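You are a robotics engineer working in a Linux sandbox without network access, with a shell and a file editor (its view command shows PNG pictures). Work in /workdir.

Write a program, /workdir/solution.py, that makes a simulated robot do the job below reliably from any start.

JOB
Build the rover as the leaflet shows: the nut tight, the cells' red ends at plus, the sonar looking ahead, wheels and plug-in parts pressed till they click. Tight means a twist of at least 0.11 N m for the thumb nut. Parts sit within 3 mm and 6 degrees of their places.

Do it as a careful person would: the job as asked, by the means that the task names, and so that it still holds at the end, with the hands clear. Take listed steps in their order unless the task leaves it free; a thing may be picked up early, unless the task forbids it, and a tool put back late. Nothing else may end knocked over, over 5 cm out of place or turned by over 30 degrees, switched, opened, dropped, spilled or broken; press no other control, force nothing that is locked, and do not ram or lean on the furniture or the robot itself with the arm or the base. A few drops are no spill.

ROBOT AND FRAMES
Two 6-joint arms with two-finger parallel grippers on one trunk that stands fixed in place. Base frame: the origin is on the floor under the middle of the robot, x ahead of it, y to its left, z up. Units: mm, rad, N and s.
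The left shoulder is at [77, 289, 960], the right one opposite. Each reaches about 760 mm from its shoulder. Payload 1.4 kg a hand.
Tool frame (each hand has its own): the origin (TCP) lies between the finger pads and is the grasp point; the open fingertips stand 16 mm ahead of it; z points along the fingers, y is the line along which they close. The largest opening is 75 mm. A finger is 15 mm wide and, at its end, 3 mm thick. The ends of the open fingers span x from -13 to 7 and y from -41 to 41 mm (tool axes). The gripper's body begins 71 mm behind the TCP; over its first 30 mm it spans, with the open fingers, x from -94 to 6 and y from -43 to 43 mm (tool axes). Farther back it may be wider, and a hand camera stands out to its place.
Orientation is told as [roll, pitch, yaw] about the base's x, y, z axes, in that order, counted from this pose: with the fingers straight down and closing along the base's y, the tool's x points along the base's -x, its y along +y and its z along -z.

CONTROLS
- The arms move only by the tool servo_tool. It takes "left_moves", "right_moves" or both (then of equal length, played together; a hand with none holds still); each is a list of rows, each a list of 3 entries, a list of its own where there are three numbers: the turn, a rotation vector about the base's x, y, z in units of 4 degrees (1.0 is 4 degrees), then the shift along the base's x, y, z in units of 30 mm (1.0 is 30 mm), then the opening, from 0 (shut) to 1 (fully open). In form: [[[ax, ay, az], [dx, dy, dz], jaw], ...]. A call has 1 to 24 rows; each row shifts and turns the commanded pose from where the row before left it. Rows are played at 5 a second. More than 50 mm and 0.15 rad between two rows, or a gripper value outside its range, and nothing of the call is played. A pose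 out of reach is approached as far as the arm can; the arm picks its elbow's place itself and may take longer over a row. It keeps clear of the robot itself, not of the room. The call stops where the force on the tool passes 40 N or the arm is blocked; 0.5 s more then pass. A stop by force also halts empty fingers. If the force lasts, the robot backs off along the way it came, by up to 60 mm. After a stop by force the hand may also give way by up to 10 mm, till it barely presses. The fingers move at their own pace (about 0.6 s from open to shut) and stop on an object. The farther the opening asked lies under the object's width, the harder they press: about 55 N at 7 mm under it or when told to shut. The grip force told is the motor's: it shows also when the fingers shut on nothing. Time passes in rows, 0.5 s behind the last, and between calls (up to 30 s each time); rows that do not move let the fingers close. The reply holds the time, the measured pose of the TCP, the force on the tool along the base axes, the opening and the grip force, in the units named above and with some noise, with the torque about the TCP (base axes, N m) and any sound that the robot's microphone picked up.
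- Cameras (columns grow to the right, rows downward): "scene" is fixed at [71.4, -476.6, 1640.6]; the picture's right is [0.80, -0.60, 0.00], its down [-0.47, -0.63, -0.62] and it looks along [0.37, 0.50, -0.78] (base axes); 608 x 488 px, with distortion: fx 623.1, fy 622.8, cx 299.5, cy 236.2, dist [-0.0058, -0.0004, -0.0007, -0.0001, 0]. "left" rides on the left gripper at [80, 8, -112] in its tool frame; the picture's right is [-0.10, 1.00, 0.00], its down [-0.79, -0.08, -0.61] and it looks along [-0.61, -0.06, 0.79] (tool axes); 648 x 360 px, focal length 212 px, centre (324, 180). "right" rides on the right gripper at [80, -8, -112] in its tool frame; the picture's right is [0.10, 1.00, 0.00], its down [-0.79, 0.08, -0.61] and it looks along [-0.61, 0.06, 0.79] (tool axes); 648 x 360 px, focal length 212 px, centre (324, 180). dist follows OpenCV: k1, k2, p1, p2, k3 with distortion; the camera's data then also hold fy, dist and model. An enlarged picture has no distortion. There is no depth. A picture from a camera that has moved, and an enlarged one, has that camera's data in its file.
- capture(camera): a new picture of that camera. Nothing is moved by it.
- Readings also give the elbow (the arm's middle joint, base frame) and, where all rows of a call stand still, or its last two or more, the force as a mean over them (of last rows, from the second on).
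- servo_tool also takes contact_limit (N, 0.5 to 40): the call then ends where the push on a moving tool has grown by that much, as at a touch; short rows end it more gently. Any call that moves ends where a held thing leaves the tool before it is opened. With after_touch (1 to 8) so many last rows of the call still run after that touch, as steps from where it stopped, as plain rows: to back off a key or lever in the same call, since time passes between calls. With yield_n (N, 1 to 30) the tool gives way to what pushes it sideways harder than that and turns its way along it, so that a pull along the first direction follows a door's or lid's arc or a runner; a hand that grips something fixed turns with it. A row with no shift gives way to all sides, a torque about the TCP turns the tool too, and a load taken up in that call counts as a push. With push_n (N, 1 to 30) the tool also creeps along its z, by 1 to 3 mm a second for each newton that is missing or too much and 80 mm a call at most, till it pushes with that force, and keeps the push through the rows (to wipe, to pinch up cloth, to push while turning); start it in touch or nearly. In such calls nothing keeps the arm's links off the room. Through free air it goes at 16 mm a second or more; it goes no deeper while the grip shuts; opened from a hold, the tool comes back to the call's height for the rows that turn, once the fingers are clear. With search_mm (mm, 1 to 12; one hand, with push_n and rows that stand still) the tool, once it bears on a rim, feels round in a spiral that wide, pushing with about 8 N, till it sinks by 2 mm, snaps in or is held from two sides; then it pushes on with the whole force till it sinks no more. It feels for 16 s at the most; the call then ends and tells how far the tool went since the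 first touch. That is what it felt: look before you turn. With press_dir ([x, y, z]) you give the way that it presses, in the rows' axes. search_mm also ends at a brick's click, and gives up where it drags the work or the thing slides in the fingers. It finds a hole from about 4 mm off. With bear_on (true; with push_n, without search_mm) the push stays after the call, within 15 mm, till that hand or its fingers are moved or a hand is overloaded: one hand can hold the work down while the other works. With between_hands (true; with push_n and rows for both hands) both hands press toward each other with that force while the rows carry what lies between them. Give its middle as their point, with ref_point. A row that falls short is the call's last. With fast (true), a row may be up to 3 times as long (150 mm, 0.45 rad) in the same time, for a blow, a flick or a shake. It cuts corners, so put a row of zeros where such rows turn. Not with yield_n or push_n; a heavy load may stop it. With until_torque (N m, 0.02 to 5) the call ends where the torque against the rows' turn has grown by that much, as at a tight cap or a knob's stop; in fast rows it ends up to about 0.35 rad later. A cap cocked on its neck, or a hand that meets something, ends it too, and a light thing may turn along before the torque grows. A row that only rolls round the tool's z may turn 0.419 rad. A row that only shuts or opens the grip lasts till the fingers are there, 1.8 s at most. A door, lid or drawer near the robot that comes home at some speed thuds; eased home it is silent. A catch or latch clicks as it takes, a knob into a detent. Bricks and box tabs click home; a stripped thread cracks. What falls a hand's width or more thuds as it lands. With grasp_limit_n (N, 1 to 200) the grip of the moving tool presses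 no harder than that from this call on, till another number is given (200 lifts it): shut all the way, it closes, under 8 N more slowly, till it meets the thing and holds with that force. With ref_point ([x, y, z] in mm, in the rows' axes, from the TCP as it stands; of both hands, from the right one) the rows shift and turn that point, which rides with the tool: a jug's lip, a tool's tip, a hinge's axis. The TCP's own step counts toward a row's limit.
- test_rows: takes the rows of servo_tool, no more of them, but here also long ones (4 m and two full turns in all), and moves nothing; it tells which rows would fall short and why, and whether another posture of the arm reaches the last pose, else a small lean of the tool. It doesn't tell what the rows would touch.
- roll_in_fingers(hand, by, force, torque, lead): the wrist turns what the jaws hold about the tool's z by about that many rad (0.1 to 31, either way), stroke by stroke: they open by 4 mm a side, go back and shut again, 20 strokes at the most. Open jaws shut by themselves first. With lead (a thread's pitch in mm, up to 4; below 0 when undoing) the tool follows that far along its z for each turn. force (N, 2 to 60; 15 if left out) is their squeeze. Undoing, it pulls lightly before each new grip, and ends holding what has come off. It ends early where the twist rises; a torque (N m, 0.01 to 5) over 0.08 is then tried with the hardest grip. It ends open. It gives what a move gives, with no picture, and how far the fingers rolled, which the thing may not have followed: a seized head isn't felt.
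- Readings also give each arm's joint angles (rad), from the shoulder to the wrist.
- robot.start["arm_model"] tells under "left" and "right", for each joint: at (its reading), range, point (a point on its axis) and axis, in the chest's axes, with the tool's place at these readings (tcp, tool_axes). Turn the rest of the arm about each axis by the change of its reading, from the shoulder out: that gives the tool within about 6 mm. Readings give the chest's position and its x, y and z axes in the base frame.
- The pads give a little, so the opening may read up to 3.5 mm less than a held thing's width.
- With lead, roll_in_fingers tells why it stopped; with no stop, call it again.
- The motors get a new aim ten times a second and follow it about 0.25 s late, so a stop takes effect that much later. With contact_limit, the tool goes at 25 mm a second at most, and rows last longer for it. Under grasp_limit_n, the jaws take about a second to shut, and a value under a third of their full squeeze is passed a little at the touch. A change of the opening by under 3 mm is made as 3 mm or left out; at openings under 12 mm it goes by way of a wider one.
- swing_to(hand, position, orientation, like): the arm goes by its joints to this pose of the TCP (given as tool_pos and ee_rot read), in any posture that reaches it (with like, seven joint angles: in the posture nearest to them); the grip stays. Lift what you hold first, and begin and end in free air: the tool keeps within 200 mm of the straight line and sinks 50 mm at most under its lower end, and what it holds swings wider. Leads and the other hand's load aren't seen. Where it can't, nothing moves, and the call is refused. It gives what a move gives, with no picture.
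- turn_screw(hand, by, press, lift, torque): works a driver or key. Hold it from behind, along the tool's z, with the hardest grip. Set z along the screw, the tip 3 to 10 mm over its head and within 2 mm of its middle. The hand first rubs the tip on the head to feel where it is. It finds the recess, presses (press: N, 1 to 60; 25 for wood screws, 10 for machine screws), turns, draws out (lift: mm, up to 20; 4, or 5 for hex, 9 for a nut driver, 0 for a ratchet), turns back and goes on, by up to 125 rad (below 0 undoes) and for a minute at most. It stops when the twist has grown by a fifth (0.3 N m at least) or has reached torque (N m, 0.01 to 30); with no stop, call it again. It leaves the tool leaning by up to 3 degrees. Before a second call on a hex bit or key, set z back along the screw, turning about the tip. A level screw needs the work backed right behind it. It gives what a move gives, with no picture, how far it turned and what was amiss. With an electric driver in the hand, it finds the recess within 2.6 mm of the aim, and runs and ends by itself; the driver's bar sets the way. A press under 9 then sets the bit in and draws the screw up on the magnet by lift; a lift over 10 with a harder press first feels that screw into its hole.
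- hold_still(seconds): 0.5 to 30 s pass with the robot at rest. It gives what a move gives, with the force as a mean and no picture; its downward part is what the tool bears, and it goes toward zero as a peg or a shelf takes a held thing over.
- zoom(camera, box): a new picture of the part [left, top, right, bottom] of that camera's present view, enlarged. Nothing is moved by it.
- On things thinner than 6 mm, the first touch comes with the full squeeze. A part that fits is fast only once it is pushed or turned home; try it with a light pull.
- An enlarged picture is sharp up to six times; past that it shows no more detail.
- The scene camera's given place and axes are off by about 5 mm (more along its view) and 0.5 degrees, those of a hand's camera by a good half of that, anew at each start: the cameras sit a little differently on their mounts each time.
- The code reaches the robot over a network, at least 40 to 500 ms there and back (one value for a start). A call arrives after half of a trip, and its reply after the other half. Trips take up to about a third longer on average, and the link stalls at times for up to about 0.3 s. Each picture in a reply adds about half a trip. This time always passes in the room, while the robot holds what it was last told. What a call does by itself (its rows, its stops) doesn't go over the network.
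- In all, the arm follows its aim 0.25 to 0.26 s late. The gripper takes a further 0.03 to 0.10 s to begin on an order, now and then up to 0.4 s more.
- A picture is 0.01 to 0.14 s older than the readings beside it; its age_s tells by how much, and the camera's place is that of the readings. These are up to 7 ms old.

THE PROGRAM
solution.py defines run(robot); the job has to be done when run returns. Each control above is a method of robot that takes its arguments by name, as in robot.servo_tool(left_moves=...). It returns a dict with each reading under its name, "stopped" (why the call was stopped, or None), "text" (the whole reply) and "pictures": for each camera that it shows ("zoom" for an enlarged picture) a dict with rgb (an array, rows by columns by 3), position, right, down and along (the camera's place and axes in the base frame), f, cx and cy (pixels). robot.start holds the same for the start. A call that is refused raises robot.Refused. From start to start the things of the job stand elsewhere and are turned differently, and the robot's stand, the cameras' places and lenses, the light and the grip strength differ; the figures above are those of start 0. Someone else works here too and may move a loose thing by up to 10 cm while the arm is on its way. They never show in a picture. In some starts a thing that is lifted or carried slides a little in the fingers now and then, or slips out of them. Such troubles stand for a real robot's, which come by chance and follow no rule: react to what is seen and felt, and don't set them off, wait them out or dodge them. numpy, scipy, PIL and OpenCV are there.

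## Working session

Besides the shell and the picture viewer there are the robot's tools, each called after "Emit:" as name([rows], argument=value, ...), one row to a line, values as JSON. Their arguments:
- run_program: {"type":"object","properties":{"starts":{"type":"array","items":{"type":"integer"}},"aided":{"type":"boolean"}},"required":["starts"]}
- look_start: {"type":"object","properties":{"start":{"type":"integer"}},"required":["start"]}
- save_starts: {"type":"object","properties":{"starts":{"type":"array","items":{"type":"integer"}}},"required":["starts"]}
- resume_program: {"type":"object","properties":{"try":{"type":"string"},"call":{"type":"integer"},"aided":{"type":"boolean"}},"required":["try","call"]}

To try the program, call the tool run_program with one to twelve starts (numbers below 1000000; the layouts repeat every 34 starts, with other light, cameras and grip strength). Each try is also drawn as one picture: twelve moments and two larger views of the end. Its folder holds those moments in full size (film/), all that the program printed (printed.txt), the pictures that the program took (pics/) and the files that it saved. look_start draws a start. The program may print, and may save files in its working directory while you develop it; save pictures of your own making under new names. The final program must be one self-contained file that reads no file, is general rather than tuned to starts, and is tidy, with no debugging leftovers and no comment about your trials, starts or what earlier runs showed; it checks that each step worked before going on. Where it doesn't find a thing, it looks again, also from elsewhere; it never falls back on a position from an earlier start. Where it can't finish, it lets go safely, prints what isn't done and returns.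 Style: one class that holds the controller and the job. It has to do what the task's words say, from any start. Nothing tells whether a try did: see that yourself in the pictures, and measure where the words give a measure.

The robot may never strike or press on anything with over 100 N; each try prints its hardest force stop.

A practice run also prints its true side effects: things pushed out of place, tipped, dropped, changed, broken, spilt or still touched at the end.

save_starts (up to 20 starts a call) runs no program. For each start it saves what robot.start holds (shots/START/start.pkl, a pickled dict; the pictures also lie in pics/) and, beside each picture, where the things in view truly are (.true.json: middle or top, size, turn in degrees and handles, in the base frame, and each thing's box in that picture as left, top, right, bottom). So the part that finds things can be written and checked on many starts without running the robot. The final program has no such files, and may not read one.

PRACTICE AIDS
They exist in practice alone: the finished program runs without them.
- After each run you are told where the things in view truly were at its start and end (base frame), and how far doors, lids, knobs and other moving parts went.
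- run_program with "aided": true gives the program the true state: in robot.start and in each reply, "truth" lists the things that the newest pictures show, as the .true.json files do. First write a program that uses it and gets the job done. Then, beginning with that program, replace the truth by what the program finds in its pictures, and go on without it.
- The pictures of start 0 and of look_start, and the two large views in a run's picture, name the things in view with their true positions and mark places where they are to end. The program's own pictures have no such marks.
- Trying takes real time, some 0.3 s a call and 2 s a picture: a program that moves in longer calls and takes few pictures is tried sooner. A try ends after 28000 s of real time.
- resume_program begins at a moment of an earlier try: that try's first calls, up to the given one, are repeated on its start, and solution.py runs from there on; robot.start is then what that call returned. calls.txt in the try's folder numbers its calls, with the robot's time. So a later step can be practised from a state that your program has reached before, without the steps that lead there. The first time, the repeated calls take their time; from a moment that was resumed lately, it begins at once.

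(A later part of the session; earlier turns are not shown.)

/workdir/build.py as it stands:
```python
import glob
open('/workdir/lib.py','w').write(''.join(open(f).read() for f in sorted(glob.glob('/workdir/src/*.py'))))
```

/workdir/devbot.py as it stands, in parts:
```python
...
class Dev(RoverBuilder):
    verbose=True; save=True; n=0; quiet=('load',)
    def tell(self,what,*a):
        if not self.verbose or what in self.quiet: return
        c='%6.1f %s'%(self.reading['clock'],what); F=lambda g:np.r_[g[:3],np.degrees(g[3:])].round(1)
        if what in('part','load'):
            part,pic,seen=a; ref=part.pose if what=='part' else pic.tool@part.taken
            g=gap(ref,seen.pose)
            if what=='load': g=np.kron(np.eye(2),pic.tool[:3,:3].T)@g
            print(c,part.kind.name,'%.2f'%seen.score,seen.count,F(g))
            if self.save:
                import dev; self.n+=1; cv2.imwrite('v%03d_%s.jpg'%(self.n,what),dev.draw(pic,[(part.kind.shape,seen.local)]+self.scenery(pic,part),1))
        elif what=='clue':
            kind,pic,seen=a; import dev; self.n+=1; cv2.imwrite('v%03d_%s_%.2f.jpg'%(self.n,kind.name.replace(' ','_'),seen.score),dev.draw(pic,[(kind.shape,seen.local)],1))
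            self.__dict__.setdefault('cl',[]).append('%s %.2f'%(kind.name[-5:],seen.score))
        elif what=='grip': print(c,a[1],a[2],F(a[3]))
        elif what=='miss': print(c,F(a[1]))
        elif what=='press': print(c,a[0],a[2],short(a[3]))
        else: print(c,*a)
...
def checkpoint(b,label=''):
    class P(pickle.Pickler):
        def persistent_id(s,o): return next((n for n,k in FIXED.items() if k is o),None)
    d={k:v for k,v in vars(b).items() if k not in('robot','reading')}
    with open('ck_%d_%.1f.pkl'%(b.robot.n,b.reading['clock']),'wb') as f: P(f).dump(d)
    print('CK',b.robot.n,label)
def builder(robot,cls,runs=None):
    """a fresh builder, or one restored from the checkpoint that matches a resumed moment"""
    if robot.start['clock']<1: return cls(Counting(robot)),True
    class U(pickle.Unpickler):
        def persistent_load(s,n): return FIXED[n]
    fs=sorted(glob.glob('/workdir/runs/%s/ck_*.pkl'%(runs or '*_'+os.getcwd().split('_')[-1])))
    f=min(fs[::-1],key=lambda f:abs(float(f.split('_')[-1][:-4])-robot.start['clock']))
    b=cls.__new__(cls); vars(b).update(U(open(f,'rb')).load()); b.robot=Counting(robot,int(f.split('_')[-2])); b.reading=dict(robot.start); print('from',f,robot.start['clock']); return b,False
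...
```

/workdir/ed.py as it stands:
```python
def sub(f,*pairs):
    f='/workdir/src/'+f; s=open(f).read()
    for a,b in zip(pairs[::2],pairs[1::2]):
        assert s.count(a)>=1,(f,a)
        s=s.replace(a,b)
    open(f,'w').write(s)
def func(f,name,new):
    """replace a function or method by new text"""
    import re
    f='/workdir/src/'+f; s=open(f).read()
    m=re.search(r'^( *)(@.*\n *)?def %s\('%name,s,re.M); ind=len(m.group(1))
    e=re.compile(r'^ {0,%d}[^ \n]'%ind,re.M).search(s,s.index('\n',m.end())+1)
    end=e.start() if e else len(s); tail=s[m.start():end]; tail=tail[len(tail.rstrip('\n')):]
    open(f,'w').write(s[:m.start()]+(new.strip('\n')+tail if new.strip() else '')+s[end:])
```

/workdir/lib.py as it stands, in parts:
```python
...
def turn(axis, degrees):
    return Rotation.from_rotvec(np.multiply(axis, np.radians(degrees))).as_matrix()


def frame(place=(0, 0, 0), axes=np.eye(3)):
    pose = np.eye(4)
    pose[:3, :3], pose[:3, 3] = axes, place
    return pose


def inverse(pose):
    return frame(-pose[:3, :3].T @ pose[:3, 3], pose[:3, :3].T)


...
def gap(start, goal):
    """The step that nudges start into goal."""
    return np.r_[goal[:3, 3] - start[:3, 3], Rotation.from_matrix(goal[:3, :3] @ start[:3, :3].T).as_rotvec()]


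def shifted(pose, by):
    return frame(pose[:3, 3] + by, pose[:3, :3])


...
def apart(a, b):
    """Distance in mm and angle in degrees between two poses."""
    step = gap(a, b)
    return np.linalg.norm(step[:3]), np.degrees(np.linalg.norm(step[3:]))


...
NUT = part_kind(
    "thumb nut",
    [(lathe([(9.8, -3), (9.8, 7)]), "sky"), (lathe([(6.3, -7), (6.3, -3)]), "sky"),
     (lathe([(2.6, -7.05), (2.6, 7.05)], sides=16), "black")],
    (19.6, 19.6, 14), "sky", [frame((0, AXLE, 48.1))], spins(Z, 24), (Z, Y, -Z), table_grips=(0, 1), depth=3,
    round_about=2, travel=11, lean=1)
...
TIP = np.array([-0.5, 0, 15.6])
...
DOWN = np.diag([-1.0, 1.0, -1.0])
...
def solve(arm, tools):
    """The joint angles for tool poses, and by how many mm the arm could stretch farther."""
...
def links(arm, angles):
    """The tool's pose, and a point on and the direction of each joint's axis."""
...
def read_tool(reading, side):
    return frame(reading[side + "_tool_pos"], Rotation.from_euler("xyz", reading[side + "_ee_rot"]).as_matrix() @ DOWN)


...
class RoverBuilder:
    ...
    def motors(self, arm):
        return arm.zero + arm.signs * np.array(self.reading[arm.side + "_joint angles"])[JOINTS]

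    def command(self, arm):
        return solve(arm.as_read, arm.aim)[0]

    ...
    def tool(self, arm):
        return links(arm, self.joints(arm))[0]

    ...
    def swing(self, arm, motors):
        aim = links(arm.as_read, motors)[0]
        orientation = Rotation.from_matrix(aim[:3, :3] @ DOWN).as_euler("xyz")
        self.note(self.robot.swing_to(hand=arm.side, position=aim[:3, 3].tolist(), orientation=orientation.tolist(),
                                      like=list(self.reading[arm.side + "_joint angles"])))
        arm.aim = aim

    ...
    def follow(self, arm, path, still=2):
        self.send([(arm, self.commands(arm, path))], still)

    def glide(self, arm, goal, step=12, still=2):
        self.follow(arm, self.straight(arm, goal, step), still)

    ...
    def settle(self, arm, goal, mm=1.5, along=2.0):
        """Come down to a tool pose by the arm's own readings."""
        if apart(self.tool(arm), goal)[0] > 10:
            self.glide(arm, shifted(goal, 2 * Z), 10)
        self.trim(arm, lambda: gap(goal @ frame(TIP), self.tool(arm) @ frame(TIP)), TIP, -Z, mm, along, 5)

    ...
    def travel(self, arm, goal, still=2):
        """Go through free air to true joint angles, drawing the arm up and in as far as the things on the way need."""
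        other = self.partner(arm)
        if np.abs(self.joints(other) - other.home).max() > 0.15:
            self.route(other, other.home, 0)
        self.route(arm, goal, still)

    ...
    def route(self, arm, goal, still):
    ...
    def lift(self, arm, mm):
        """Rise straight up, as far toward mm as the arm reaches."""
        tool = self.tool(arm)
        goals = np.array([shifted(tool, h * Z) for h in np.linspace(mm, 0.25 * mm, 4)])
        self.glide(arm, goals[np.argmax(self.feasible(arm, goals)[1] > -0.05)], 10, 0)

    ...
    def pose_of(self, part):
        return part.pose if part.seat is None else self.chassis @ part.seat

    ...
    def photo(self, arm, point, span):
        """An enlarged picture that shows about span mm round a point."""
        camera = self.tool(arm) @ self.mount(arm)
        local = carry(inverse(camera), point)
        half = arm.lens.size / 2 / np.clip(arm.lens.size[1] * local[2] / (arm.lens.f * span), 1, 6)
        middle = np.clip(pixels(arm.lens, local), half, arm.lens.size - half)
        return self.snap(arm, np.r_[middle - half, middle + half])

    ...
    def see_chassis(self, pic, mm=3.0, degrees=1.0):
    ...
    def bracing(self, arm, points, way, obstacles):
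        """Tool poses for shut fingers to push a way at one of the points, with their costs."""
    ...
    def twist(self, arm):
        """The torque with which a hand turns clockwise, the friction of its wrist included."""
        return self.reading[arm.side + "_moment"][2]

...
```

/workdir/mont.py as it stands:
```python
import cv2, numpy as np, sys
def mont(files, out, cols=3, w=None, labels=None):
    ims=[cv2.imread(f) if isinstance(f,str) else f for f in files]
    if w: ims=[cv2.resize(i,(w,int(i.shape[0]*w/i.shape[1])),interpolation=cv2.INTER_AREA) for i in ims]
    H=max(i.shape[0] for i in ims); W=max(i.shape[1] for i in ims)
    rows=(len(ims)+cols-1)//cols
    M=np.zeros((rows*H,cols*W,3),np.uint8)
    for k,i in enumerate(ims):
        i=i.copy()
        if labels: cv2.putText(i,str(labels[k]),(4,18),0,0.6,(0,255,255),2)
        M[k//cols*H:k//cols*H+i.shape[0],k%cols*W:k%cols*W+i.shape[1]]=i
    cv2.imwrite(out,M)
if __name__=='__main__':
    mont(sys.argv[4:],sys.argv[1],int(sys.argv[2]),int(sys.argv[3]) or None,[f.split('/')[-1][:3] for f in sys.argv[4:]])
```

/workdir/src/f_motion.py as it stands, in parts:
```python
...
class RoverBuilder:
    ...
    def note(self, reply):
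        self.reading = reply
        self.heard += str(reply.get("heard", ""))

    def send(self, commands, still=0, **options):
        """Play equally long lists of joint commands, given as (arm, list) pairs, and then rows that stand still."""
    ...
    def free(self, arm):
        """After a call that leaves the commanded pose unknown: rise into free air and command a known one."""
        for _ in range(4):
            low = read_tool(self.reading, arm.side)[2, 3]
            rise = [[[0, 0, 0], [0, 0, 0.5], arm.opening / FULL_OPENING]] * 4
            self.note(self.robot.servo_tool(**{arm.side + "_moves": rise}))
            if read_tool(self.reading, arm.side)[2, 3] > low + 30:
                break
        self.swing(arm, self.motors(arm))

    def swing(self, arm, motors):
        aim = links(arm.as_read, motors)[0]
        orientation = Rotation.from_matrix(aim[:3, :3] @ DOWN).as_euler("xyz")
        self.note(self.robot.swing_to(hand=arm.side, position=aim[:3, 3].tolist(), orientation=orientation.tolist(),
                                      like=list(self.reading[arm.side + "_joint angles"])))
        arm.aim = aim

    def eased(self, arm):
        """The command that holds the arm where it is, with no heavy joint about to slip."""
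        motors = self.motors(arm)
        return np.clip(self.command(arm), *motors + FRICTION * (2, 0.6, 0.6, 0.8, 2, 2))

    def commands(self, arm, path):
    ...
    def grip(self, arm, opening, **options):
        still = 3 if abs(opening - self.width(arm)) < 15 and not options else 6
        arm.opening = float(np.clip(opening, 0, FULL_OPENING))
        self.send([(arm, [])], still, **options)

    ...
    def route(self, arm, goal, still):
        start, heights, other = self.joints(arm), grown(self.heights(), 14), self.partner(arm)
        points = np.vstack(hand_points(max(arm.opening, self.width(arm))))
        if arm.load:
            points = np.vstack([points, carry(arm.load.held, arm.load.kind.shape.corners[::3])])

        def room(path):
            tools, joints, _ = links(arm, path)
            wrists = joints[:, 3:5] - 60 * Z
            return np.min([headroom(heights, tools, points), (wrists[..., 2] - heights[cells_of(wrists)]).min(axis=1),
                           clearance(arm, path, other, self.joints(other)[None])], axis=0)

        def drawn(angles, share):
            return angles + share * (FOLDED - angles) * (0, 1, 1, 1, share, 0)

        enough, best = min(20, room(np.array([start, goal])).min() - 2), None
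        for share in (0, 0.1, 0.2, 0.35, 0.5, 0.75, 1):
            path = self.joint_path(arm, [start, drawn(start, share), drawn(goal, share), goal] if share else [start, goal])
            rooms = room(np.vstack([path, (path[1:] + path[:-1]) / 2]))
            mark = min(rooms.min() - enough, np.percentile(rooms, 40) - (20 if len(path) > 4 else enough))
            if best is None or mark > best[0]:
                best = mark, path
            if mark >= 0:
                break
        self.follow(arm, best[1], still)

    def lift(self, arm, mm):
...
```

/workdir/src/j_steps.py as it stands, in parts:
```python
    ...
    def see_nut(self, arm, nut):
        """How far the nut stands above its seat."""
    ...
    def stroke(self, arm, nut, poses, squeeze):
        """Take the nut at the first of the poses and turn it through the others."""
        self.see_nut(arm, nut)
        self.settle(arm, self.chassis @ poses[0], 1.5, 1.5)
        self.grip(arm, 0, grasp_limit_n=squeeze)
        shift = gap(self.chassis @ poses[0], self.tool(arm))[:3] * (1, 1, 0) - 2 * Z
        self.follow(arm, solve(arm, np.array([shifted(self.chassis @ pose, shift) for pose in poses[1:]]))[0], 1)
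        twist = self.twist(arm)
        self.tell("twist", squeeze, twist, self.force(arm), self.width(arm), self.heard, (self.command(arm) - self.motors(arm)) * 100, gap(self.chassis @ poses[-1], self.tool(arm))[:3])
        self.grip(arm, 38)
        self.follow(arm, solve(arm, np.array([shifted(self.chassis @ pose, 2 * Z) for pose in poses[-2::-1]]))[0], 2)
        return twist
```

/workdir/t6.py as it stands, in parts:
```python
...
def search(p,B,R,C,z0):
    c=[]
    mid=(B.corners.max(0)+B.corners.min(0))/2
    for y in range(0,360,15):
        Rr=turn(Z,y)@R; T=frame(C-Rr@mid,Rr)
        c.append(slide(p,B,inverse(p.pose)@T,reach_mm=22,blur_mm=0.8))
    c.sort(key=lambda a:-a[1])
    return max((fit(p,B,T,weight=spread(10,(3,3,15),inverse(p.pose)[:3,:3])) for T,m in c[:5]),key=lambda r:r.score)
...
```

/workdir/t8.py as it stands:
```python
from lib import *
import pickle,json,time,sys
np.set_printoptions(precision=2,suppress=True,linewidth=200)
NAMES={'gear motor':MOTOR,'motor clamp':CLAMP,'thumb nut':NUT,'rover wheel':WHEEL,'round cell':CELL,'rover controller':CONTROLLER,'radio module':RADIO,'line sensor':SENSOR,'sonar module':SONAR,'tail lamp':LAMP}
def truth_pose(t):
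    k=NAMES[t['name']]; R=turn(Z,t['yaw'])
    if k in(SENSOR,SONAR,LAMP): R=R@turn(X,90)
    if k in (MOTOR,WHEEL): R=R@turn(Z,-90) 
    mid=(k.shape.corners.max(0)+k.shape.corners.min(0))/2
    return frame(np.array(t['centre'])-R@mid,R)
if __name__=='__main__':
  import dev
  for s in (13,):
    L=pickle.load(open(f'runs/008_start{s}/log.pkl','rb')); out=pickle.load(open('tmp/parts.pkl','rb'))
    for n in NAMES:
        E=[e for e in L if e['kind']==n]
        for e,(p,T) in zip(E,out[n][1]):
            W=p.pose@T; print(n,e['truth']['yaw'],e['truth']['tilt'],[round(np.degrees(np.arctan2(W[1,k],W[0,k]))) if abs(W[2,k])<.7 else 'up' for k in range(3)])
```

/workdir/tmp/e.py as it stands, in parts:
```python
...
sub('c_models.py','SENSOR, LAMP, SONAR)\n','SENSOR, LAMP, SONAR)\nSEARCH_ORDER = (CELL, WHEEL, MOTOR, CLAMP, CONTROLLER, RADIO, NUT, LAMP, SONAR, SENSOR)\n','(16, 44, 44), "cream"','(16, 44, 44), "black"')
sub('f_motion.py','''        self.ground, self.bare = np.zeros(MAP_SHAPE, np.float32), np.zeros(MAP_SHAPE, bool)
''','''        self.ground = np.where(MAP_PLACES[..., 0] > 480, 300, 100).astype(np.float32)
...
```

Emit:
resume_program(try="029_start26", call=209)

```text
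start 26: the program ran to its end; ended at 675 s after 127 calls; force stops 0; side effects: liner chassis is still touched; picture: runs/034_start26/film.png
truly, at the start (base frame, mm): rover chassis middle [458.0, -83.0, 766.0], turned 109.0 degrees; gear motor middle [311.0, 108.0, 750.0], turned -126.0 degrees; gear motor middle [323.0, -219.0, 750.0], turned -95.0 degrees; motor clamp middle [474.0, 382.0, 746.0], turned -2.0 degrees; rover wheel middle [472.0, 180.0, 768.0], turned -168.0 degrees; round cell middle [440.0, 132.0, 755.0], turned -78.0 degrees; line sensor middle [276.0, -63.0, 747.0], turned 108.0 degrees; rover wheel middle [489.0, 102.0, 768.0], turned -168.0 degrees; round cell middle [401.0, 123.0, 755.0], turned -78.0 degrees; line sensor middle [407.0, -288.0, 747.0], turned 57.0 degrees; thumb nut middle [569.0, 45.0, 747.0], turned -1.0 degrees; rover controller middle [288.0, -288.0, 748.0], turned -89.0 degrees; radio module middle [314.0, -347.0, 748.0], turned 126.0 degrees; sonar module middle [547.0, -428.0, 750.0], turned 53.0 degrees; tail lamp middle [284.0, -127.0, 748.0], turned -123.0 degrees; small propeller middle [305.0, 545.0, 746.0], turned -86.0 degrees
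truly, at the end (base frame, mm): rover chassis middle [453.0, -74.0, 766.0], turned 102.0 degrees; gear motor middle [393.0, -124.0, 762.0], turned 85.0 degrees; gear motor middle [378.0, -54.0, 762.0], turned 105.0 degrees; motor clamp middle [386.0, -88.0, 774.0], turned -78.0 degrees; rover wheel middle [472.0, 180.0, 768.0], turned -168.0 degrees; line sensor middle [276.0, -63.0, 747.0], turned 108.0 degrees; rover wheel middle [489.0, 102.0, 768.0], turned -168.0 degrees; round cell middle [401.0, 123.0, 755.0], turned -78.0 degrees; thumb nut middle [385.0, -89.0, 788.0], turned -53.0 degrees; rover controller middle [288.0, -288.0, 748.0], turned -89.0 degrees; sonar module middle [547.0, -428.0, 750.0], turned 53.0 degrees; tail lamp middle [284.0, -127.0, 748.0], turned -123.0 degrees; leaflet middle [702.0, -55.0, 873.0], turned -90.0 degrees; wheel rest middle [446.0, 133.0, 747.0], turned -78.0 degrees
.0, 0.1, 960.0]
chest axes: [[1.0, 0.0, 0.0], [0.0, 1.0, 0.0], [0.0, 0.0, 1.0]]clock: 327.3
left_tool_pos: [254.4, 481.2, 968.2]
left_ee_rot: [0.003, -0.281, 0.773]
left_wrist_force: [0.2, 0.3, -0.2]
left_moment: [0.0, 0.0, -0.03]
left_width: 29.6
left_grasp_force: 0.1
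left_joint angles: [-0.747, -0.117, 0.0, 1.97, 1.007, 1.581, 0.026]
left_elbow: [52.0, 292.9, 1221.8]
right_tool_pos: [388.5, -91.2, 817.9]
right_ee_rot: [-0.03, -0.066, 0.579]
right_wrist_force: [1.6, 1.0, 0.2]
right_moment: [0.01, 0.03, -0.01]
right_width: 18.3
right_grasp_force: 51.4
right_joint angles: [0.578, 0.686, 0.0, 1.548, 0.841, 1.599, -0.002]
right_elbow: [217.0, -198.0, 1163.9]
right joints allow a turn about the tool's z of: [2.094, -2.094]
chest position: [0.0, 0.1, 960.0]
chest axes: [[1.0, 0.0, 0.0], [0.0, 1.0, 0.0], [0.0, 0.0, 1.0]]clock: 329.8
left_tool_pos: [254.2, 481.2, 968.1]
left_ee_rot: [0.003, -0.281, 0.773]
left_wrist_force: [1.0, 0.7, -0.3]
left_mean force: [0.3, 0.1, -0.35]
left_moment: [-0.04, 0.01, -0.04]
left_width: 29.6
left_grasp_force: 0.1
left_joint angles: [-0.747, -0.117, 0.0, 1.97, 1.007, 1.581, 0.026]
left_elbow: [52.0, 292.9, 1221.8]
right_tool_pos: [385.5, -92.8, 809.5]
right_ee_rot: [-0.028, -0.045, 0.58]
right_wrist_force: [-2.4, -0.2, 2.8]
right_mean force: [-1.26, -0.94, 1.66]
right_moment: [0.02, 0.04, -0.01]
right_width: 18.3
right_grasp_force: 50.9
right_joint angles: [0.578, 0.709, 0.0, 1.55, 0.838, 1.599, -0.002]
right_elbow: [220.9, -195.0, 1161.3]
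right joints allow a turn about the tool's z of: [2.094, -2.094]
chest position: [0.0, 0.1, 960.0]
chest axes: [[1.0, 0.0, 0.0], [0.0, 1.0, 0.0], [0.0, 0.0, 1.0]]clock: 331.1
left_tool_pos: [254.2, 481.2, 968.2]
left_ee_rot: [0.003, -0.281, 0.773]
left_wrist_force: [0.4, 0.3, -0.5]
left_moment: [0.04, -0.03, -0.01]
left_width: 29.6
left_grasp_force: 0.1
left_joint angles: [-0.747, -0.117, 0.0, 1.97, 1.007, 1.581, 0.026]
left_elbow: [52.0, 292.9, 1221.8]
right_tool_pos: [386.3, -92.6, 803.2]
right_ee_rot: [-0.03, -0.042, 0.579]
right_wrist_force: [-1.0, -1.5, 2.2]
right_moment: [0.08, -0.03, -0.02]
right_width: 18.3
right_grasp_force: 50.9
right_joint angles: [0.579, 0.724, 0.0, 1.55, 0.826, 1.6, -0.002]
right_elbow: [223.0, -193.1, 1158.2]
right joints allow a turn about the tool's z of: [2.094, -2.094]
chest position: [0.0, 0.1, 960.0]
chest axes: [[1.0, 0.0, 0.0], [0.0, 1.0, 0.0], [0.0, 0.0, 1.0]] [-1.13 -3.02  2.76 -2.89 -0.9   1.26] [-0.12  2.34  0.31]
   h -1.3 [451.51 -73.23] 102.3
CK 336
```

```bash
cd /workdir && python3 - <<'E'
import re
t=open('runs/034_start26/printed.txt').read()
t=re.sub(r'clock:.*?chest axes: \[\[[^\n]*?\]\](?!clock)','',t,flags=re.S)
print('\n'.join(l[:170] for l in t.split('\n') if re.search(r'twist|  h |strokes|CK|rack',l))[:5000])
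E
```

```text
 336.8 strokes right 11 6.0273934687189445 16.58654043154982
CK 218 held
 371.1 twist 10 0.04 [ 1.3  0.8 -0.6] 19.1  [-1.02 -2.13  0.68 -0.62 -1.34  1.89] [-1.89  1.97 -0.83]
   h 3.3 [452.77 -79.31] 107.1
 388.3 twist 10 0.05 [0.  1.2 0.4] 19.1  [-0.77 -2.05  1.02 -1.29 -0.91  2.37] [-0.9  -0.75  0.02]
   h 3.0 [453.09 -80.29] 107.0
 407.4 twist 10 0.02 [1.2 1.3 0.5] 19.1  [-0.41 -2.06  1.36 -1.01 -0.48  2.46] [ 0.19 -0.32  0.48]
   h 2.6 [452.4  -80.17] 106.9
 430.5 twist 10 0.06 [ 0.  -0.1  0.1] 19.1  [-0.54 -2.56  1.68 -1.7  -0.59  1.87] [ 0.49 -0.41 -0.49]
   h 2.3 [452.27 -80.1 ] 106.9
CK 248 
 449.4 twist 10 0.01 [1.2 0.  0.2] 19.1  [-0.63 -2.94  1.3  -0.94 -0.6   1.97] [-0.26 -0.16 -2.7 ]
   h 2.1 [452.11 -80.65] 106.8
 466.6 twist 10 0.03 [1.7 0.8 1.1] 19.1  [-0.36 -1.91  1.37 -1.66 -0.11  1.67] [1.25 0.15 0.94]
   h 1.6 [452.19 -80.28] 106.8
 483.7 twist 10 0.05 [0.8 0.8 1.3] 19.1  [-0.44 -2.53  1.91 -2.51 -0.51  1.97] [0.58 0.04 0.17]
   h 1.3 [452.87 -79.42] 106.9
 500.9 twist 10 0.04 [1.1 0.  1.8] 19.1  [-0.47 -2.63  1.92 -2.16  0.15  1.1 ] [ 0.55 -0.46 -0.47]
   h 1.0 [452.73 -80.05] 106.7
CK 273 
 522.2 twist 10 0.02 [ 1.3 -0.1  1.1] 19.1  [-0.68 -2.88  2.38 -2.7  -0.56  1.53] [-0.28  0.37 -0.11]
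   h 0.6 [451.92 -79.78] 106.7
 543.0 twist 10 0.05 [0.7 0.8 0.7] 19.1  [-0.6  -3.15  2.1  -2.06  0.14  1.29] [ 0.88  0.35 -1.98]
   h 0.4 [452.24 -79.27] 106.5
 566.1 twist 10 0.04 [ 1.3 -0.7 -0.7] 19.1  [-0.64 -3.42  2.33 -2.23 -0.65  1.3 ] [ 0.85  1.   -2.11]
   h 0.0 [452.42 -78.74] 106.1
 587.1 twist 10 0.01 [1.9 0.  0.6] 19.1  [-0.67 -3.14  2.24 -2.36  0.07  0.8 ] [ 1.02  1.87 -1.61]
   h -0.3 [452.46 -77.38] 105.3
CK 306 
 608.1 twist 10 0.03 [2.8 0.2 0.8] 19.1  [-0.68 -2.7   2.2  -2.29  0.06  0.66] [ 0.97  0.84 -0.15]
   h -0.7 [452.63 -77.12] 105.0
 627.2 twist 10 0.05 [0.9 0.6 0.4] 19.1  [-0.71 -3.94  3.06 -2.86 -0.4   0.6 ] [ 0.    1.94 -2.56]
   h -1.1 [452.6  -76.29] 104.4
 646.0 twist 10 0.11 [ 2.3  0.9 -0.8] 19.5  [-1.02 -3.51  2.79 -2.55 -0.19  1.56] [-0.25  2.28 -1.71]
   h -1.2 [451.86 -73.8 ] 103.4
 667.3 twist 10 0.15 [1.3 1.  0.2] 19.1  [-1.13 -3.02  2.76 -2.89 -0.9   1.26] [-0.12  2.34  0.31]
   h -1.3 [451.51 -73.23] 102.3
CK 336 
```

```bash
cd /workdir
cat > solution.py <<'E'
import sys; sys.path.insert(0,'/workdir')
from devbot import *
@guarded
def run(robot):
    b,fresh=builder(robot,Dev); b.quiet=('part',); b.heard=''
    arm=b.arms[1]
    T=frame((400,-200,900),DOWN)
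    def probe(l):
        b.travel(arm,solve(arm,shifted(T,(-30,-30,30))@frame(axes=turn(Z,10)@turn(X,5)@turn(Y,5)))[0],1); b.glide(arm,T,8,3)
        print(l,(b.command(arm)-b.motors(arm))*100,gap(T,b.tool(arm))[:3])
    probe('first'); probe('again')
    ring=np.array([T@frame(axes=turn(Z,a)) for a in range(-75,76,15)])
    for k in range(3):
        for _ in range(3):
            b.follow(arm,solve(arm,ring)[0],1); b.follow(arm,solve(arm,ring[::-1])[0],1)
        probe('rolls')
    b.swing(arm,b.motors(arm)); probe('swing')
    for k in range(2):
        for _ in range(3):
            b.route(arm,arm.home,0); b.route(arm,solve(arm,frame((480,-50,830),turn(Z,60)@turn(Y,-20)@DOWN))[0],0)
        probe('travels')
    b.swing(arm,b.motors(arm)); probe('swing')
E
```

```text
(no output)
```

Emit:
resume_program(try="025_start26", call=66)

```text
start 26: the program ran to its end; ended at 310 s after 54 calls; force stops 0; side effects: none; picture: runs/035_start26/film.png
truly, at the start (base frame, mm): rover chassis middle [458.0, -83.0, 766.0], turned 109.0 degrees; gear motor middle [311.0, 108.0, 750.0], turned -126.0 degrees; gear motor middle [323.0, -219.0, 750.0], turned -95.0 degrees; motor clamp middle [474.0, 382.0, 746.0], turned -2.0 degrees; rover wheel middle [472.0, 180.0, 768.0], turned -168.0 degrees; round cell middle [440.0, 132.0, 755.0], turned -78.0 degrees; line sensor middle [276.0, -63.0, 747.0], turned 108.0 degrees; rover wheel middle [489.0, 102.0, 768.0], turned -168.0 degrees; round cell middle [401.0, 123.0, 755.0], turned -78.0 degrees; line sensor middle [407.0, -288.0, 747.0], turned 57.0 degrees; thumb nut middle [569.0, 45.0, 747.0], turned -1.0 degrees; rover controller middle [288.0, -288.0, 748.0], turned -89.0 degrees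; radio module middle [314.0, -347.0, 748.0], turned 126.0 degrees; sonar module middle [547.0, -428.0, 750.0], turned 53.0 degrees; tail lamp middle [284.0, -127.0, 748.0], turned -123.0 degrees; small propeller middle [305.0, 545.0, 746.0], turned -86.0 degrees
truly, at the end (base frame, mm): rover chassis middle [458.0, -83.0, 766.0], turned 109.0 degrees; gear motor middle [311.0, 108.0, 750.0], turned -126.0 degrees; gear motor middle [323.0, -219.0, 750.0], turned -95.0 degrees; motor clamp middle [474.0, 382.0, 746.0], turned -2.0 degrees; rover wheel middle [472.0, 180.0, 768.0], turned -168.0 degrees; round cell middle [440.0, 132.0, 755.0], turned -78.0 degrees; line sensor middle [276.0, -63.0, 747.0], turned 108.0 degrees; rover wheel middle [489.0, 102.0, 768.0], turned -168.0 degrees; round cell middle [401.0, 123.0, 755.0], turned -78.0 degrees; line sensor middle [407.0, -288.0, 747.0], turned 57.0 degrees; thumb nut middle [569.0, 45.0, 747.0], turned -1.0 degrees; rover controller middle [288.0, -288.0, 748.0], turned -89.0 degrees; radio module middle [314.0, -347.0, 748.0], turned 126.0 degrees; sonar module middle [547.0, -428.0, 750.0], turned 53.0 degrees; tail lamp middle [284.0, -127.0, 748.0], turned -123.0 degrees; small propeller middle [357.0, 545.0, 746.0], turned -89.0 degrees
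from /workdir/runs/025_start26/ck_66_97.6.pkl 98.3
first [-0.44  2.46 -1.83 -0.5   1.4  -1.53] [-1.82  2.13 -0.18]
again [-0.04  2.16  0.2  -0.6   0.9  -1.13] [-1.64  1.46 -0.76]
rolls [ 0.76  0.76  2.3  -1.5   0.7  -1.13] [ 2.19  0.03 -0.6 ]
rolls [ 1.16  0.76  2.3  -1.7   1.6  -0.23] [ 2.5  -3.23 -0.6 ]
rolls [ 1.46 -0.34  4.7  -2.9   1.4   0.07] [ 6.11 -3.13  1.23]
swing [ 0.66  1.76 -0.01 -0.8   0.9  -0.43] [-2.19 -1.45 -2.35]
travels [ 0.26  1.76  1.1  -1.3   1.4  -1.13] [-0.4  -0.11  0.02]
travels [ 0.66  2.16  0.9  -1.    0.5  -0.93] [-0.05  0.05  0.88]
swing [ 0.26  1.96  0.4  -0.5   1.   -0.93] [-0.61  0.43 -1.05]
```

```bash
cd /workdir && python3 - <<'E'
from ed import *
func('f_motion.py','swing','''
    def swing(self, arm, motors):
        """Command joint angles outright. Rows only add to the commanded pose, which so drifts over time."""
        aim = links(arm.as_read, motors)[0]
        orientation = Rotation.from_matrix(aim[:3, :3] @ DOWN).as_euler("xyz")
        try:
            self.note(self.robot.swing_to(hand=arm.side, position=aim[:3, 3].tolist(), orientation=orientation.tolist(),
                                          like=list(self.reading[arm.side + "_joint angles"])))
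            arm.aim = aim
        except self.robot.Refused:
            pass
''')
sub('f_motion.py','''        self.swing(arm, self.motors(arm))
''','''        arm.aim = read_tool(self.reading, arm.side)
        self.swing(arm, self.motors(arm))
''','''        self.follow(arm, best[1], still)
''','''        self.swing(arm, self.command(arm))
        self.follow(arm, best[1], still)
''')
sub('j_steps.py','''        self.grip(arm, 38)
''','''        self.grip(arm, 38)
        self.swing(arm, self.motors(arm))
''')
E
python3 build.py; cat > solution.py <<'E'
import sys; sys.path.insert(0,'/workdir')
from devbot import *
@guarded
def run(robot):
    b,fresh=builder(robot,Dev); b.quiet=('twist',); b.heard=''
    p=[p for p in b.parts if p.kind is NUT][0]; arm=b.arms[1]
    b.swing(arm,b.motors(arm))
    R=(inverse(b.chassis)@b.tool(arm))[:3,:3]; a0=np.degrees(np.arctan2(R[1,1],R[0,1]))-90
    poses=np.array([p.seat @ frame((0, 0, -2), turn(Z, a0-a) @ DOWN) @ frame(-TIP) for a in range(0,41,10)])
    def many():
        t=[]
        for _ in range(4): b.send([(arm,[])],1); t.append(b.reading['right_moment'][2])
        return np.array(t)
    b.follow(arm,solve(arm,b.chassis@poses)[0],1); print('free',many(),(b.command(arm)-b.motors(arm))[5]); b.follow(arm,solve(arm,b.chassis@poses[::-1])[0],1); print('back',many())
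    for sq in (10,14,20):
        b.twist=lambda arm:(many(),(b.command(arm)-b.motors(arm))[5].round(3),b.reading['right_grasp_force'])
        print(sq,b.stroke(arm,p,poses,sq),b.heard,'h %.1f'%b.see_nut(arm,p),b.chassis[:2,3],np.degrees(np.arctan2(b.chassis[1,0],b.chassis[0,0])).round(1))
    del b.twist; checkpoint(b,'tight')
    for sq in (30,45):
        b.twist=lambda arm:(many(),(b.command(arm)-b.motors(arm))[5].round(3),b.reading['right_grasp_force'])
        print(sq,b.stroke(arm,p,poses,sq),b.heard,'h %.1f'%b.see_nut(arm,p),b.chassis[:2,3],np.degrees(np.arctan2(b.chassis[1,0],b.chassis[0,0])).round(1))
E
sed -i "s/def tell(self,what,\*a):/def tell(self,what,*a):\n        if what=='twist': a=a[:4]/" devbot.py; sed -i "s/b.quiet=('twist',)/b.quiet=('twist','part')/" solution.py
```

```text
(no output)
```

Emit:
resume_program(try="034_start26", call=336)

```text
start 26: the program ran to its end; ended at 851 s after 96 calls; force stops 0; side effects: liner chassis is still touched; picture: runs/036_start26/film.png
truly, at the start (base frame, mm): rover chassis middle [458.0, -83.0, 766.0], turned 109.0 degrees; gear motor middle [311.0, 108.0, 750.0], turned -126.0 degrees; gear motor middle [323.0, -219.0, 750.0], turned -95.0 degrees; motor clamp middle [474.0, 382.0, 746.0], turned -2.0 degrees; rover wheel middle [472.0, 180.0, 768.0], turned -168.0 degrees; round cell middle [440.0, 132.0, 755.0], turned -78.0 degrees; line sensor middle [276.0, -63.0, 747.0], turned 108.0 degrees; rover wheel middle [489.0, 102.0, 768.0], turned -168.0 degrees; round cell middle [401.0, 123.0, 755.0], turned -78.0 degrees; line sensor middle [407.0, -288.0, 747.0], turned 57.0 degrees; thumb nut middle [569.0, 45.0, 747.0], turned -1.0 degrees; rover controller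 middle [288.0, -288.0, 748.0], turned -89.0 degrees; radio module middle [314.0, -347.0, 748.0], turned 126.0 degrees; sonar module middle [547.0, -428.0, 750.0], turned 53.0 degrees; tail lamp middle [284.0, -127.0, 748.0], turned -123.0 degrees; small propeller middle [305.0, 545.0, 746.0], turned -86.0 degrees
truly, at the end (base frame, mm): rover chassis middle [460.0, -15.0, 766.0], turned 67.0 degrees; gear motor middle [382.0, -21.0, 762.0], turned 49.0 degrees; gear motor middle [411.0, 45.0, 762.0], turned 72.0 degrees; motor clamp middle [397.0, 12.0, 774.0], turned -113.0 degrees; rover wheel middle [472.0, 180.0, 768.0], turned -168.0 degrees; round cell middle [440.0, 132.0, 755.0], turned -78.0 degrees; line sensor middle [276.0, -63.0, 747.0], turned 108.0 degrees; rover wheel middle [489.0, 102.0, 768.0], turned -168.0 degrees; round cell middle [401.0, 123.0, 755.0], turned -78.0 degrees; line sensor middle [407.0, -288.0, 747.0], turned 57.0 degrees; thumb nut middle [397.0, 12.0, 788.0], turned -88.0 degrees; rover controller middle [288.0, -288.0, 748.0], turned -89.0 degrees; sonar module middle [547.0, -428.0, 750.0], turned 53.0 degrees; tail lamp middle [284.0, -127.0, 748.0], turned -123.0 degrees; leaflet middle [702.0, -55.0, 873.0], turned -90.0 degrees; wheel rest middle [446.0, 133.0, 747.0], turned -78.0 degrees
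from /workdir/runs/034_start26/ck_336_674.8.pkl 675.0
free [ 0.04 -0.03 -0.01  0.01] -0.006490000000000773
back [-0.02 -0.01 -0.03 -0.02]
10 (array([-0.04, -0.02, -0.06, -0.02]), np.float64(-0.003), 0.0)  h -0.8 [453.93 -55.54] 91.2
14 (array([ 0.03,  0.03, -0.02,  0.06]), np.float64(0.005), 7.6)  h -0.7 [453.98 -48.18] 87.2
20 (array([-0.02,  0.03,  0.03,  0.01]), np.float64(0.005), 23.4)  h -0.7 [456.52 -38.17] 80.9
CK 398 tight
30 (array([0.04, 0.04, 0.01, 0.01]), np.float64(0.006), 0.1)  h -1.0 [458.3 -23.7] 72.5
45 (array([0.02, 0.03, 0.03, 0.02]), np.float64(0.368), 39.4)  h -0.9 [457.35 -13.04] 67.3
```

```bash
cd /workdir/runs/036_start26 && sed -n 336,372p calls.txt | awk '{printf "%s %s %s; ", $1,$2,$4}'; python3 ../../mont.py /tmp/m.png 3 430 $(ls pics/*zoom*.png | head -6) $(ls film/*.png | sed -n '1p;4p;8p')
```

```text
336 675.0 zoom; 337 676.2 swing_to; 338 679.4 servo_tool; 339 680.3 servo_tool; 340 681.2 servo_tool; 341 682.2 servo_tool; 342 683.1 servo_tool; 343 685.3 servo_tool; 344 686.2 servo_tool; 345 687.2 servo_tool; 346 688.1 servo_tool; 347 689.1 servo_tool; 348 689.3 zoom; 349 692.8 servo_tool; 350 696.0 servo_tool; 351 699.2 servo_tool; 352 702.3 servo_tool; 353 705.3 servo_tool; 354 708.2 servo_tool; 355 712.2 servo_tool; 356 714.1 servo_tool; 357 715.0 servo_tool; 358 716.0 servo_tool; 359 716.9 servo_tool; 360 717.9 servo_tool; 361 720.1 servo_tool; 362 721.1 swing_to; 363 723.2 servo_tool; 364 723.5 zoom; 365 724.1 zoom; 366 727.4 servo_tool; 367 730.5 servo_tool; 368 733.4 servo_tool; 369 736.4 servo_tool; 370 739.3 servo_tool; 371 742.5 servo_tool; 372 746.6 servo_tool; 
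```

View /tmp/m.png

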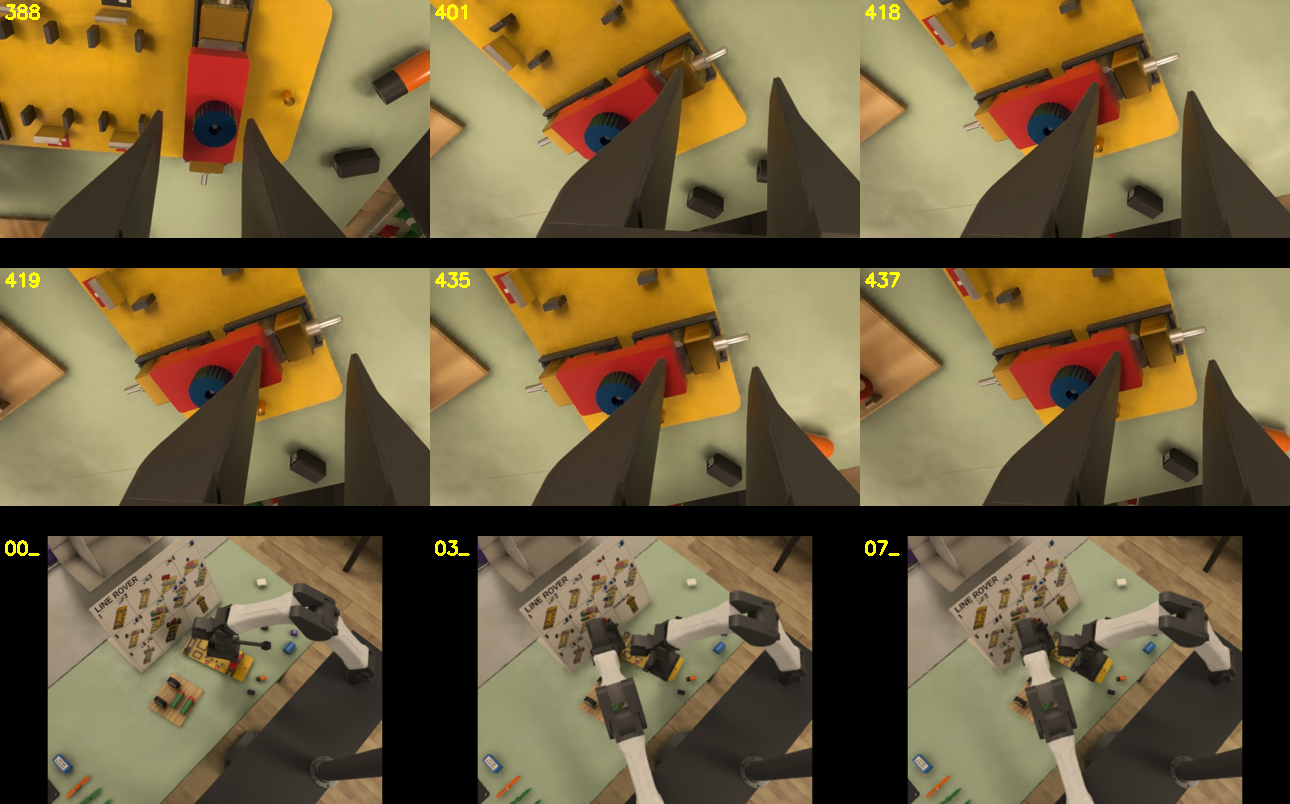

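```bash
cd /workdir && python3 - <<'E'
from ed import *
sub('j_steps.py','''        self.see_nut(arm, nut)
        self.settle''','''        self.see_nut(arm, nut)
        if np.greater(apart(self.tool(arm), self.chassis @ poses[0]), (9, 15)).any():
            self.lift(arm, 25)
            self.route(arm, solve(arm, shifted(self.chassis @ poses[0], 25 * Z))[0], 2)
        self.settle''')
E
python3 build.py; sed -i 's/R=(inverse(b.chassis)@b.tool(arm))/R=(inverse(b.chassis@p.seat)@b.tool(arm))/' solution.py
```

```text
(no output)
```

Emit:
resume_program(try="034_start26", call=336)

```text
start 26: the program ran to its end; ended at 783 s after 71 calls; force stops 0; side effects: liner chassis is still touched; picture: runs/037_start26/film.png
truly, at the start (base frame, mm): rover chassis middle [458.0, -83.0, 766.0], turned 109.0 degrees; gear motor middle [311.0, 108.0, 750.0], turned -126.0 degrees; gear motor middle [323.0, -219.0, 750.0], turned -95.0 degrees; motor clamp middle [474.0, 382.0, 746.0], turned -2.0 degrees; rover wheel middle [472.0, 180.0, 768.0], turned -168.0 degrees; round cell middle [440.0, 132.0, 755.0], turned -78.0 degrees; line sensor middle [276.0, -63.0, 747.0], turned 108.0 degrees; rover wheel middle [489.0, 102.0, 768.0], turned -168.0 degrees; round cell middle [401.0, 123.0, 755.0], turned -78.0 degrees; line sensor middle [407.0, -288.0, 747.0], turned 57.0 degrees; thumb nut middle [569.0, 45.0, 747.0], turned -1.0 degrees; rover controller middle [288.0, -288.0, 748.0], turned -89.0 degrees; radio module middle [314.0, -347.0, 748.0], turned 126.0 degrees; sonar module middle [547.0, -428.0, 750.0], turned 53.0 degrees; tail lamp middle [284.0, -127.0, 748.0], turned -123.0 degrees; small propeller middle [305.0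, 545.0, 746.0], turned -86.0 degrees
truly, at the end (base frame, mm): rover chassis middle [452.0, -70.0, 766.0], turned 99.0 degrees; gear motor middle [390.0, -117.0, 762.0], turned 58.0 degrees; gear motor middle [378.0, -46.0, 762.0], turned 103.0 degrees; motor clamp middle [384.0, -81.0, 774.0], turned -81.0 degrees; rover wheel middle [472.0, 180.0, 768.0], turned -168.0 degrees; line sensor middle [276.0, -63.0, 747.0], turned 108.0 degrees; rover wheel middle [489.0, 102.0, 768.0], turned -168.0 degrees; round cell middle [401.0, 123.0, 755.0], turned -78.0 degrees; line sensor middle [407.0, -288.0, 747.0], turned 57.0 degrees; thumb nut middle [384.0, -81.0, 788.0], turned -82.0 degrees; rover controller middle [288.0, -288.0, 748.0], turned -89.0 degrees; sonar module middle [547.0, -428.0, 750.0], turned 53.0 degrees; tail lamp middle [284.0, -127.0, 748.0], turned -123.0 degrees; leaflet middle [702.0, -55.0, 873.0], turned -90.0 degrees; wheel rest middle [446.0, 133.0, 747.0], turned -78.0 degrees
from /workdir/runs/034_start26/ck_336_674.8.pkl 675.0
free [0.04 0.01 0.01 0.02] 0.010917184913370959
back [-0.02 -0.01 -0.03 -0.02]
10 (array([0.09, 0.11, 0.09, 0.06]), np.float64(0.011), 8.4)  h -1.2 [451.51 -72.97] 102.3
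14 (array([0.09, 0.09, 0.08, 0.1 ]), np.float64(0.014), 10.0)  h -1.1 [451.72 -72.32] 102.4
20 (array([0.12, 0.07, 0.05, 0.1 ]), np.float64(0.013), 17.7)  h -1.2 [451.36 -72.7 ] 102.2
CK 383 tight
30 (array([0.17, 0.09, 0.13, 0.12]), np.float64(0.016), 30.9)  h -1.1 [450.54 -70.71] 100.9
45 (array([0.25, 0.23, 0.16, 0.1 ]), np.float64(0.021), 40.4)  h -1.1 [450.53 -69.27] 99.6
```

```bash
cd /workdir && cat > solution.py <<'E'
import sys; sys.path.insert(0,'/workdir')
from devbot import *
@guarded
def run(robot):
    b,fresh=builder(robot,Dev); b.quiet=('twist','part'); b.heard=''
    p=[p for p in b.parts if p.kind is NUT][0]; arm=b.arms[1]
    R=(inverse(b.chassis@p.seat)@b.tool(arm))[:3,:3]; a0=np.degrees(np.arctan2(R[1,1],R[0,1]))-90
    ring=lambda a:p.seat @ frame((0, 0, -2), turn(Z, a0-a) @ DOWN) @ frame(-TIP)
    for rep in range(2):
        b.see_nut(arm,p); b.settle(arm,b.chassis@ring(0)); b.grip(arm,0,grasp_limit_n=200)
        C=b.chassis; sh=gap(C@ring(0),b.tool(arm))[:3]*(1,1,0)-2*Z
        for a in range(10,121,10):
            b.follow(arm,solve(arm,np.array([shifted(C@ring(a-5),sh),shifted(C@ring(a),sh)]))[0],0)
            m=b.twist(arm); lag=(b.command(arm)-b.motors(arm))[5]
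            b.see_chassis(b.photo(arm,b.pose_of(p)[:3,3],110),6,3)
            print('%d: %.2f lag %.3f yaw %.1f %s'%(a,m,lag,np.degrees(np.arctan2(b.chassis[1,0],b.chassis[0,0])),b.heard),end=' | ')
            if apart(C,b.chassis)[1]>12: break
        print(b.reading['right_grasp_force']); b.grip(arm,38); b.swing(arm,b.motors(arm)); b.follow(arm,solve(arm,np.array([b.chassis@ring(x) for x in range(a,-1,-10)]))[0],1)
        print('h %.1f'%b.see_nut(arm,p))
E
```

```text
(no output)
```

Emit:
resume_program(try="037_start26", call=383)

```text
start 26: the program ran to its end; ended at 808 s after 49 calls; force stops 0; side effects: liner chassis is still touched; picture: runs/038_start26/film.png
truly, at the start (base frame, mm): rover chassis middle [458.0, -83.0, 766.0], turned 109.0 degrees; gear motor middle [311.0, 108.0, 750.0], turned -126.0 degrees; gear motor middle [323.0, -219.0, 750.0], turned -95.0 degrees; motor clamp middle [474.0, 382.0, 746.0], turned -2.0 degrees; rover wheel middle [472.0, 180.0, 768.0], turned -168.0 degrees; round cell middle [440.0, 132.0, 755.0], turned -78.0 degrees; line sensor middle [276.0, -63.0, 747.0], turned 108.0 degrees; rover wheel middle [489.0, 102.0, 768.0], turned -168.0 degrees; round cell middle [401.0, 123.0, 755.0], turned -78.0 degrees; line sensor middle [407.0, -288.0, 747.0], turned 57.0 degrees; thumb nut middle [569.0, 45.0, 747.0], turned -1.0 degrees; rover controller middle [288.0, -288.0, 748.0], turned -89.0 degrees; radio module middle [314.0, -347.0, 748.0], turned 126.0 degrees; sonar module middle [547.0, -428.0, 750.0], turned 53.0 degrees; tail lamp middle [284.0, -127.0, 748.0], turned -123.0 degrees; small propeller middle [305.0, 545.0, 746.0], turned -86.0 degrees
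truly, at the end (base frame, mm): rover chassis middle [460.0, -76.0, 766.0], turned 103.0 degrees; gear motor middle [400.0, -127.0, 762.0], turned 133.0 degrees; gear motor middle [384.0, -57.0, 762.0], turned 102.0 degrees; motor clamp middle [393.0, -91.0, 774.0], turned -77.0 degrees; rover wheel middle [472.0, 180.0, 768.0], turned -168.0 degrees; round cell middle [440.0, 132.0, 755.0], turned -78.0 degrees; line sensor middle [276.0, -63.0, 747.0], turned 108.0 degrees; rover wheel middle [489.0, 102.0, 768.0], turned -168.0 degrees; round cell middle [401.0, 123.0, 755.0], turned -78.0 degrees; line sensor middle [407.0, -288.0, 747.0], turned 57.0 degrees; thumb nut middle [392.0, -92.0, 788.0], turned -103.0 degrees; rover controller middle [288.0, -288.0, 748.0], turned -89.0 degrees; sonar module middle [547.0, -428.0, 750.0], turned 53.0 degrees; tail lamp middle [284.0, -127.0, 748.0], turned -123.0 degrees; leaflet middle [702.0, -55.0, 873.0], turned -90.0 degrees; wheel rest middle [446.0, 133.0, 747.0], turned -78.0 degrees
from /workdir/runs/037_start26/ck_383_745.8.pkl 746.1
10: 0.25 lag 0.046 yaw 101.4  | 20: 0.30 lag 0.056 yaw 100.7  | 30: 0.35 lag 0.058 yaw 99.8  | 40: 0.35 lag 0.051 yaw 99.5  | 50: 0.42 lag 0.061 yaw 99.3  | 60: 0.44 lag 0.061 yaw 99.1  | 70: 0.37 lag 0.051 yaw 98.9  | 80: 0.25 lag 0.028 yaw 98.6  | 90: 0.37 lag 0.056 yaw 98.9  | 100: 0.31 lag 0.047 yaw 99.0  | 110: 0.39 lag 0.059 yaw 99.1  | 120: 0.37 lag 0.056 yaw 98.3  | 51.3
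h -1.2
10: 0.31 lag 0.057 yaw 96.5  | 20: 0.28 lag 0.105 yaw 96.1  | 30: -0.02 lag 0.263 yaw 96.3  | 40: 0.24 lag 0.479 yaw 98.6  | 50: 0.34 lag 0.760 yaw 95.0  | 60: 0.17 lag 0.929 yaw 96.3  |  "/workdir/lib.py", line 869, in follow
    self.send([(arm, self.commands(arm, path))], still)
    ~~~~~~~~~^^^^^^^^^^^^^^^^^^^^^^^^^^^^^^^^^^^^^^^^^^ "/workdir/lib.py", line 807, in send
    self.halted([arm for arm, _ in commands])
    ~~~~~~~~~~~^^^^^^^^^^^^^^^^^^^^^^^^^^^^^^ "/workdir/lib.py", line 816, in halted
    raise Setback(reason)
lib.Setback: stopped in row 5 (right hand): the held thing left the tool; the commanded pose is now the measured one
```

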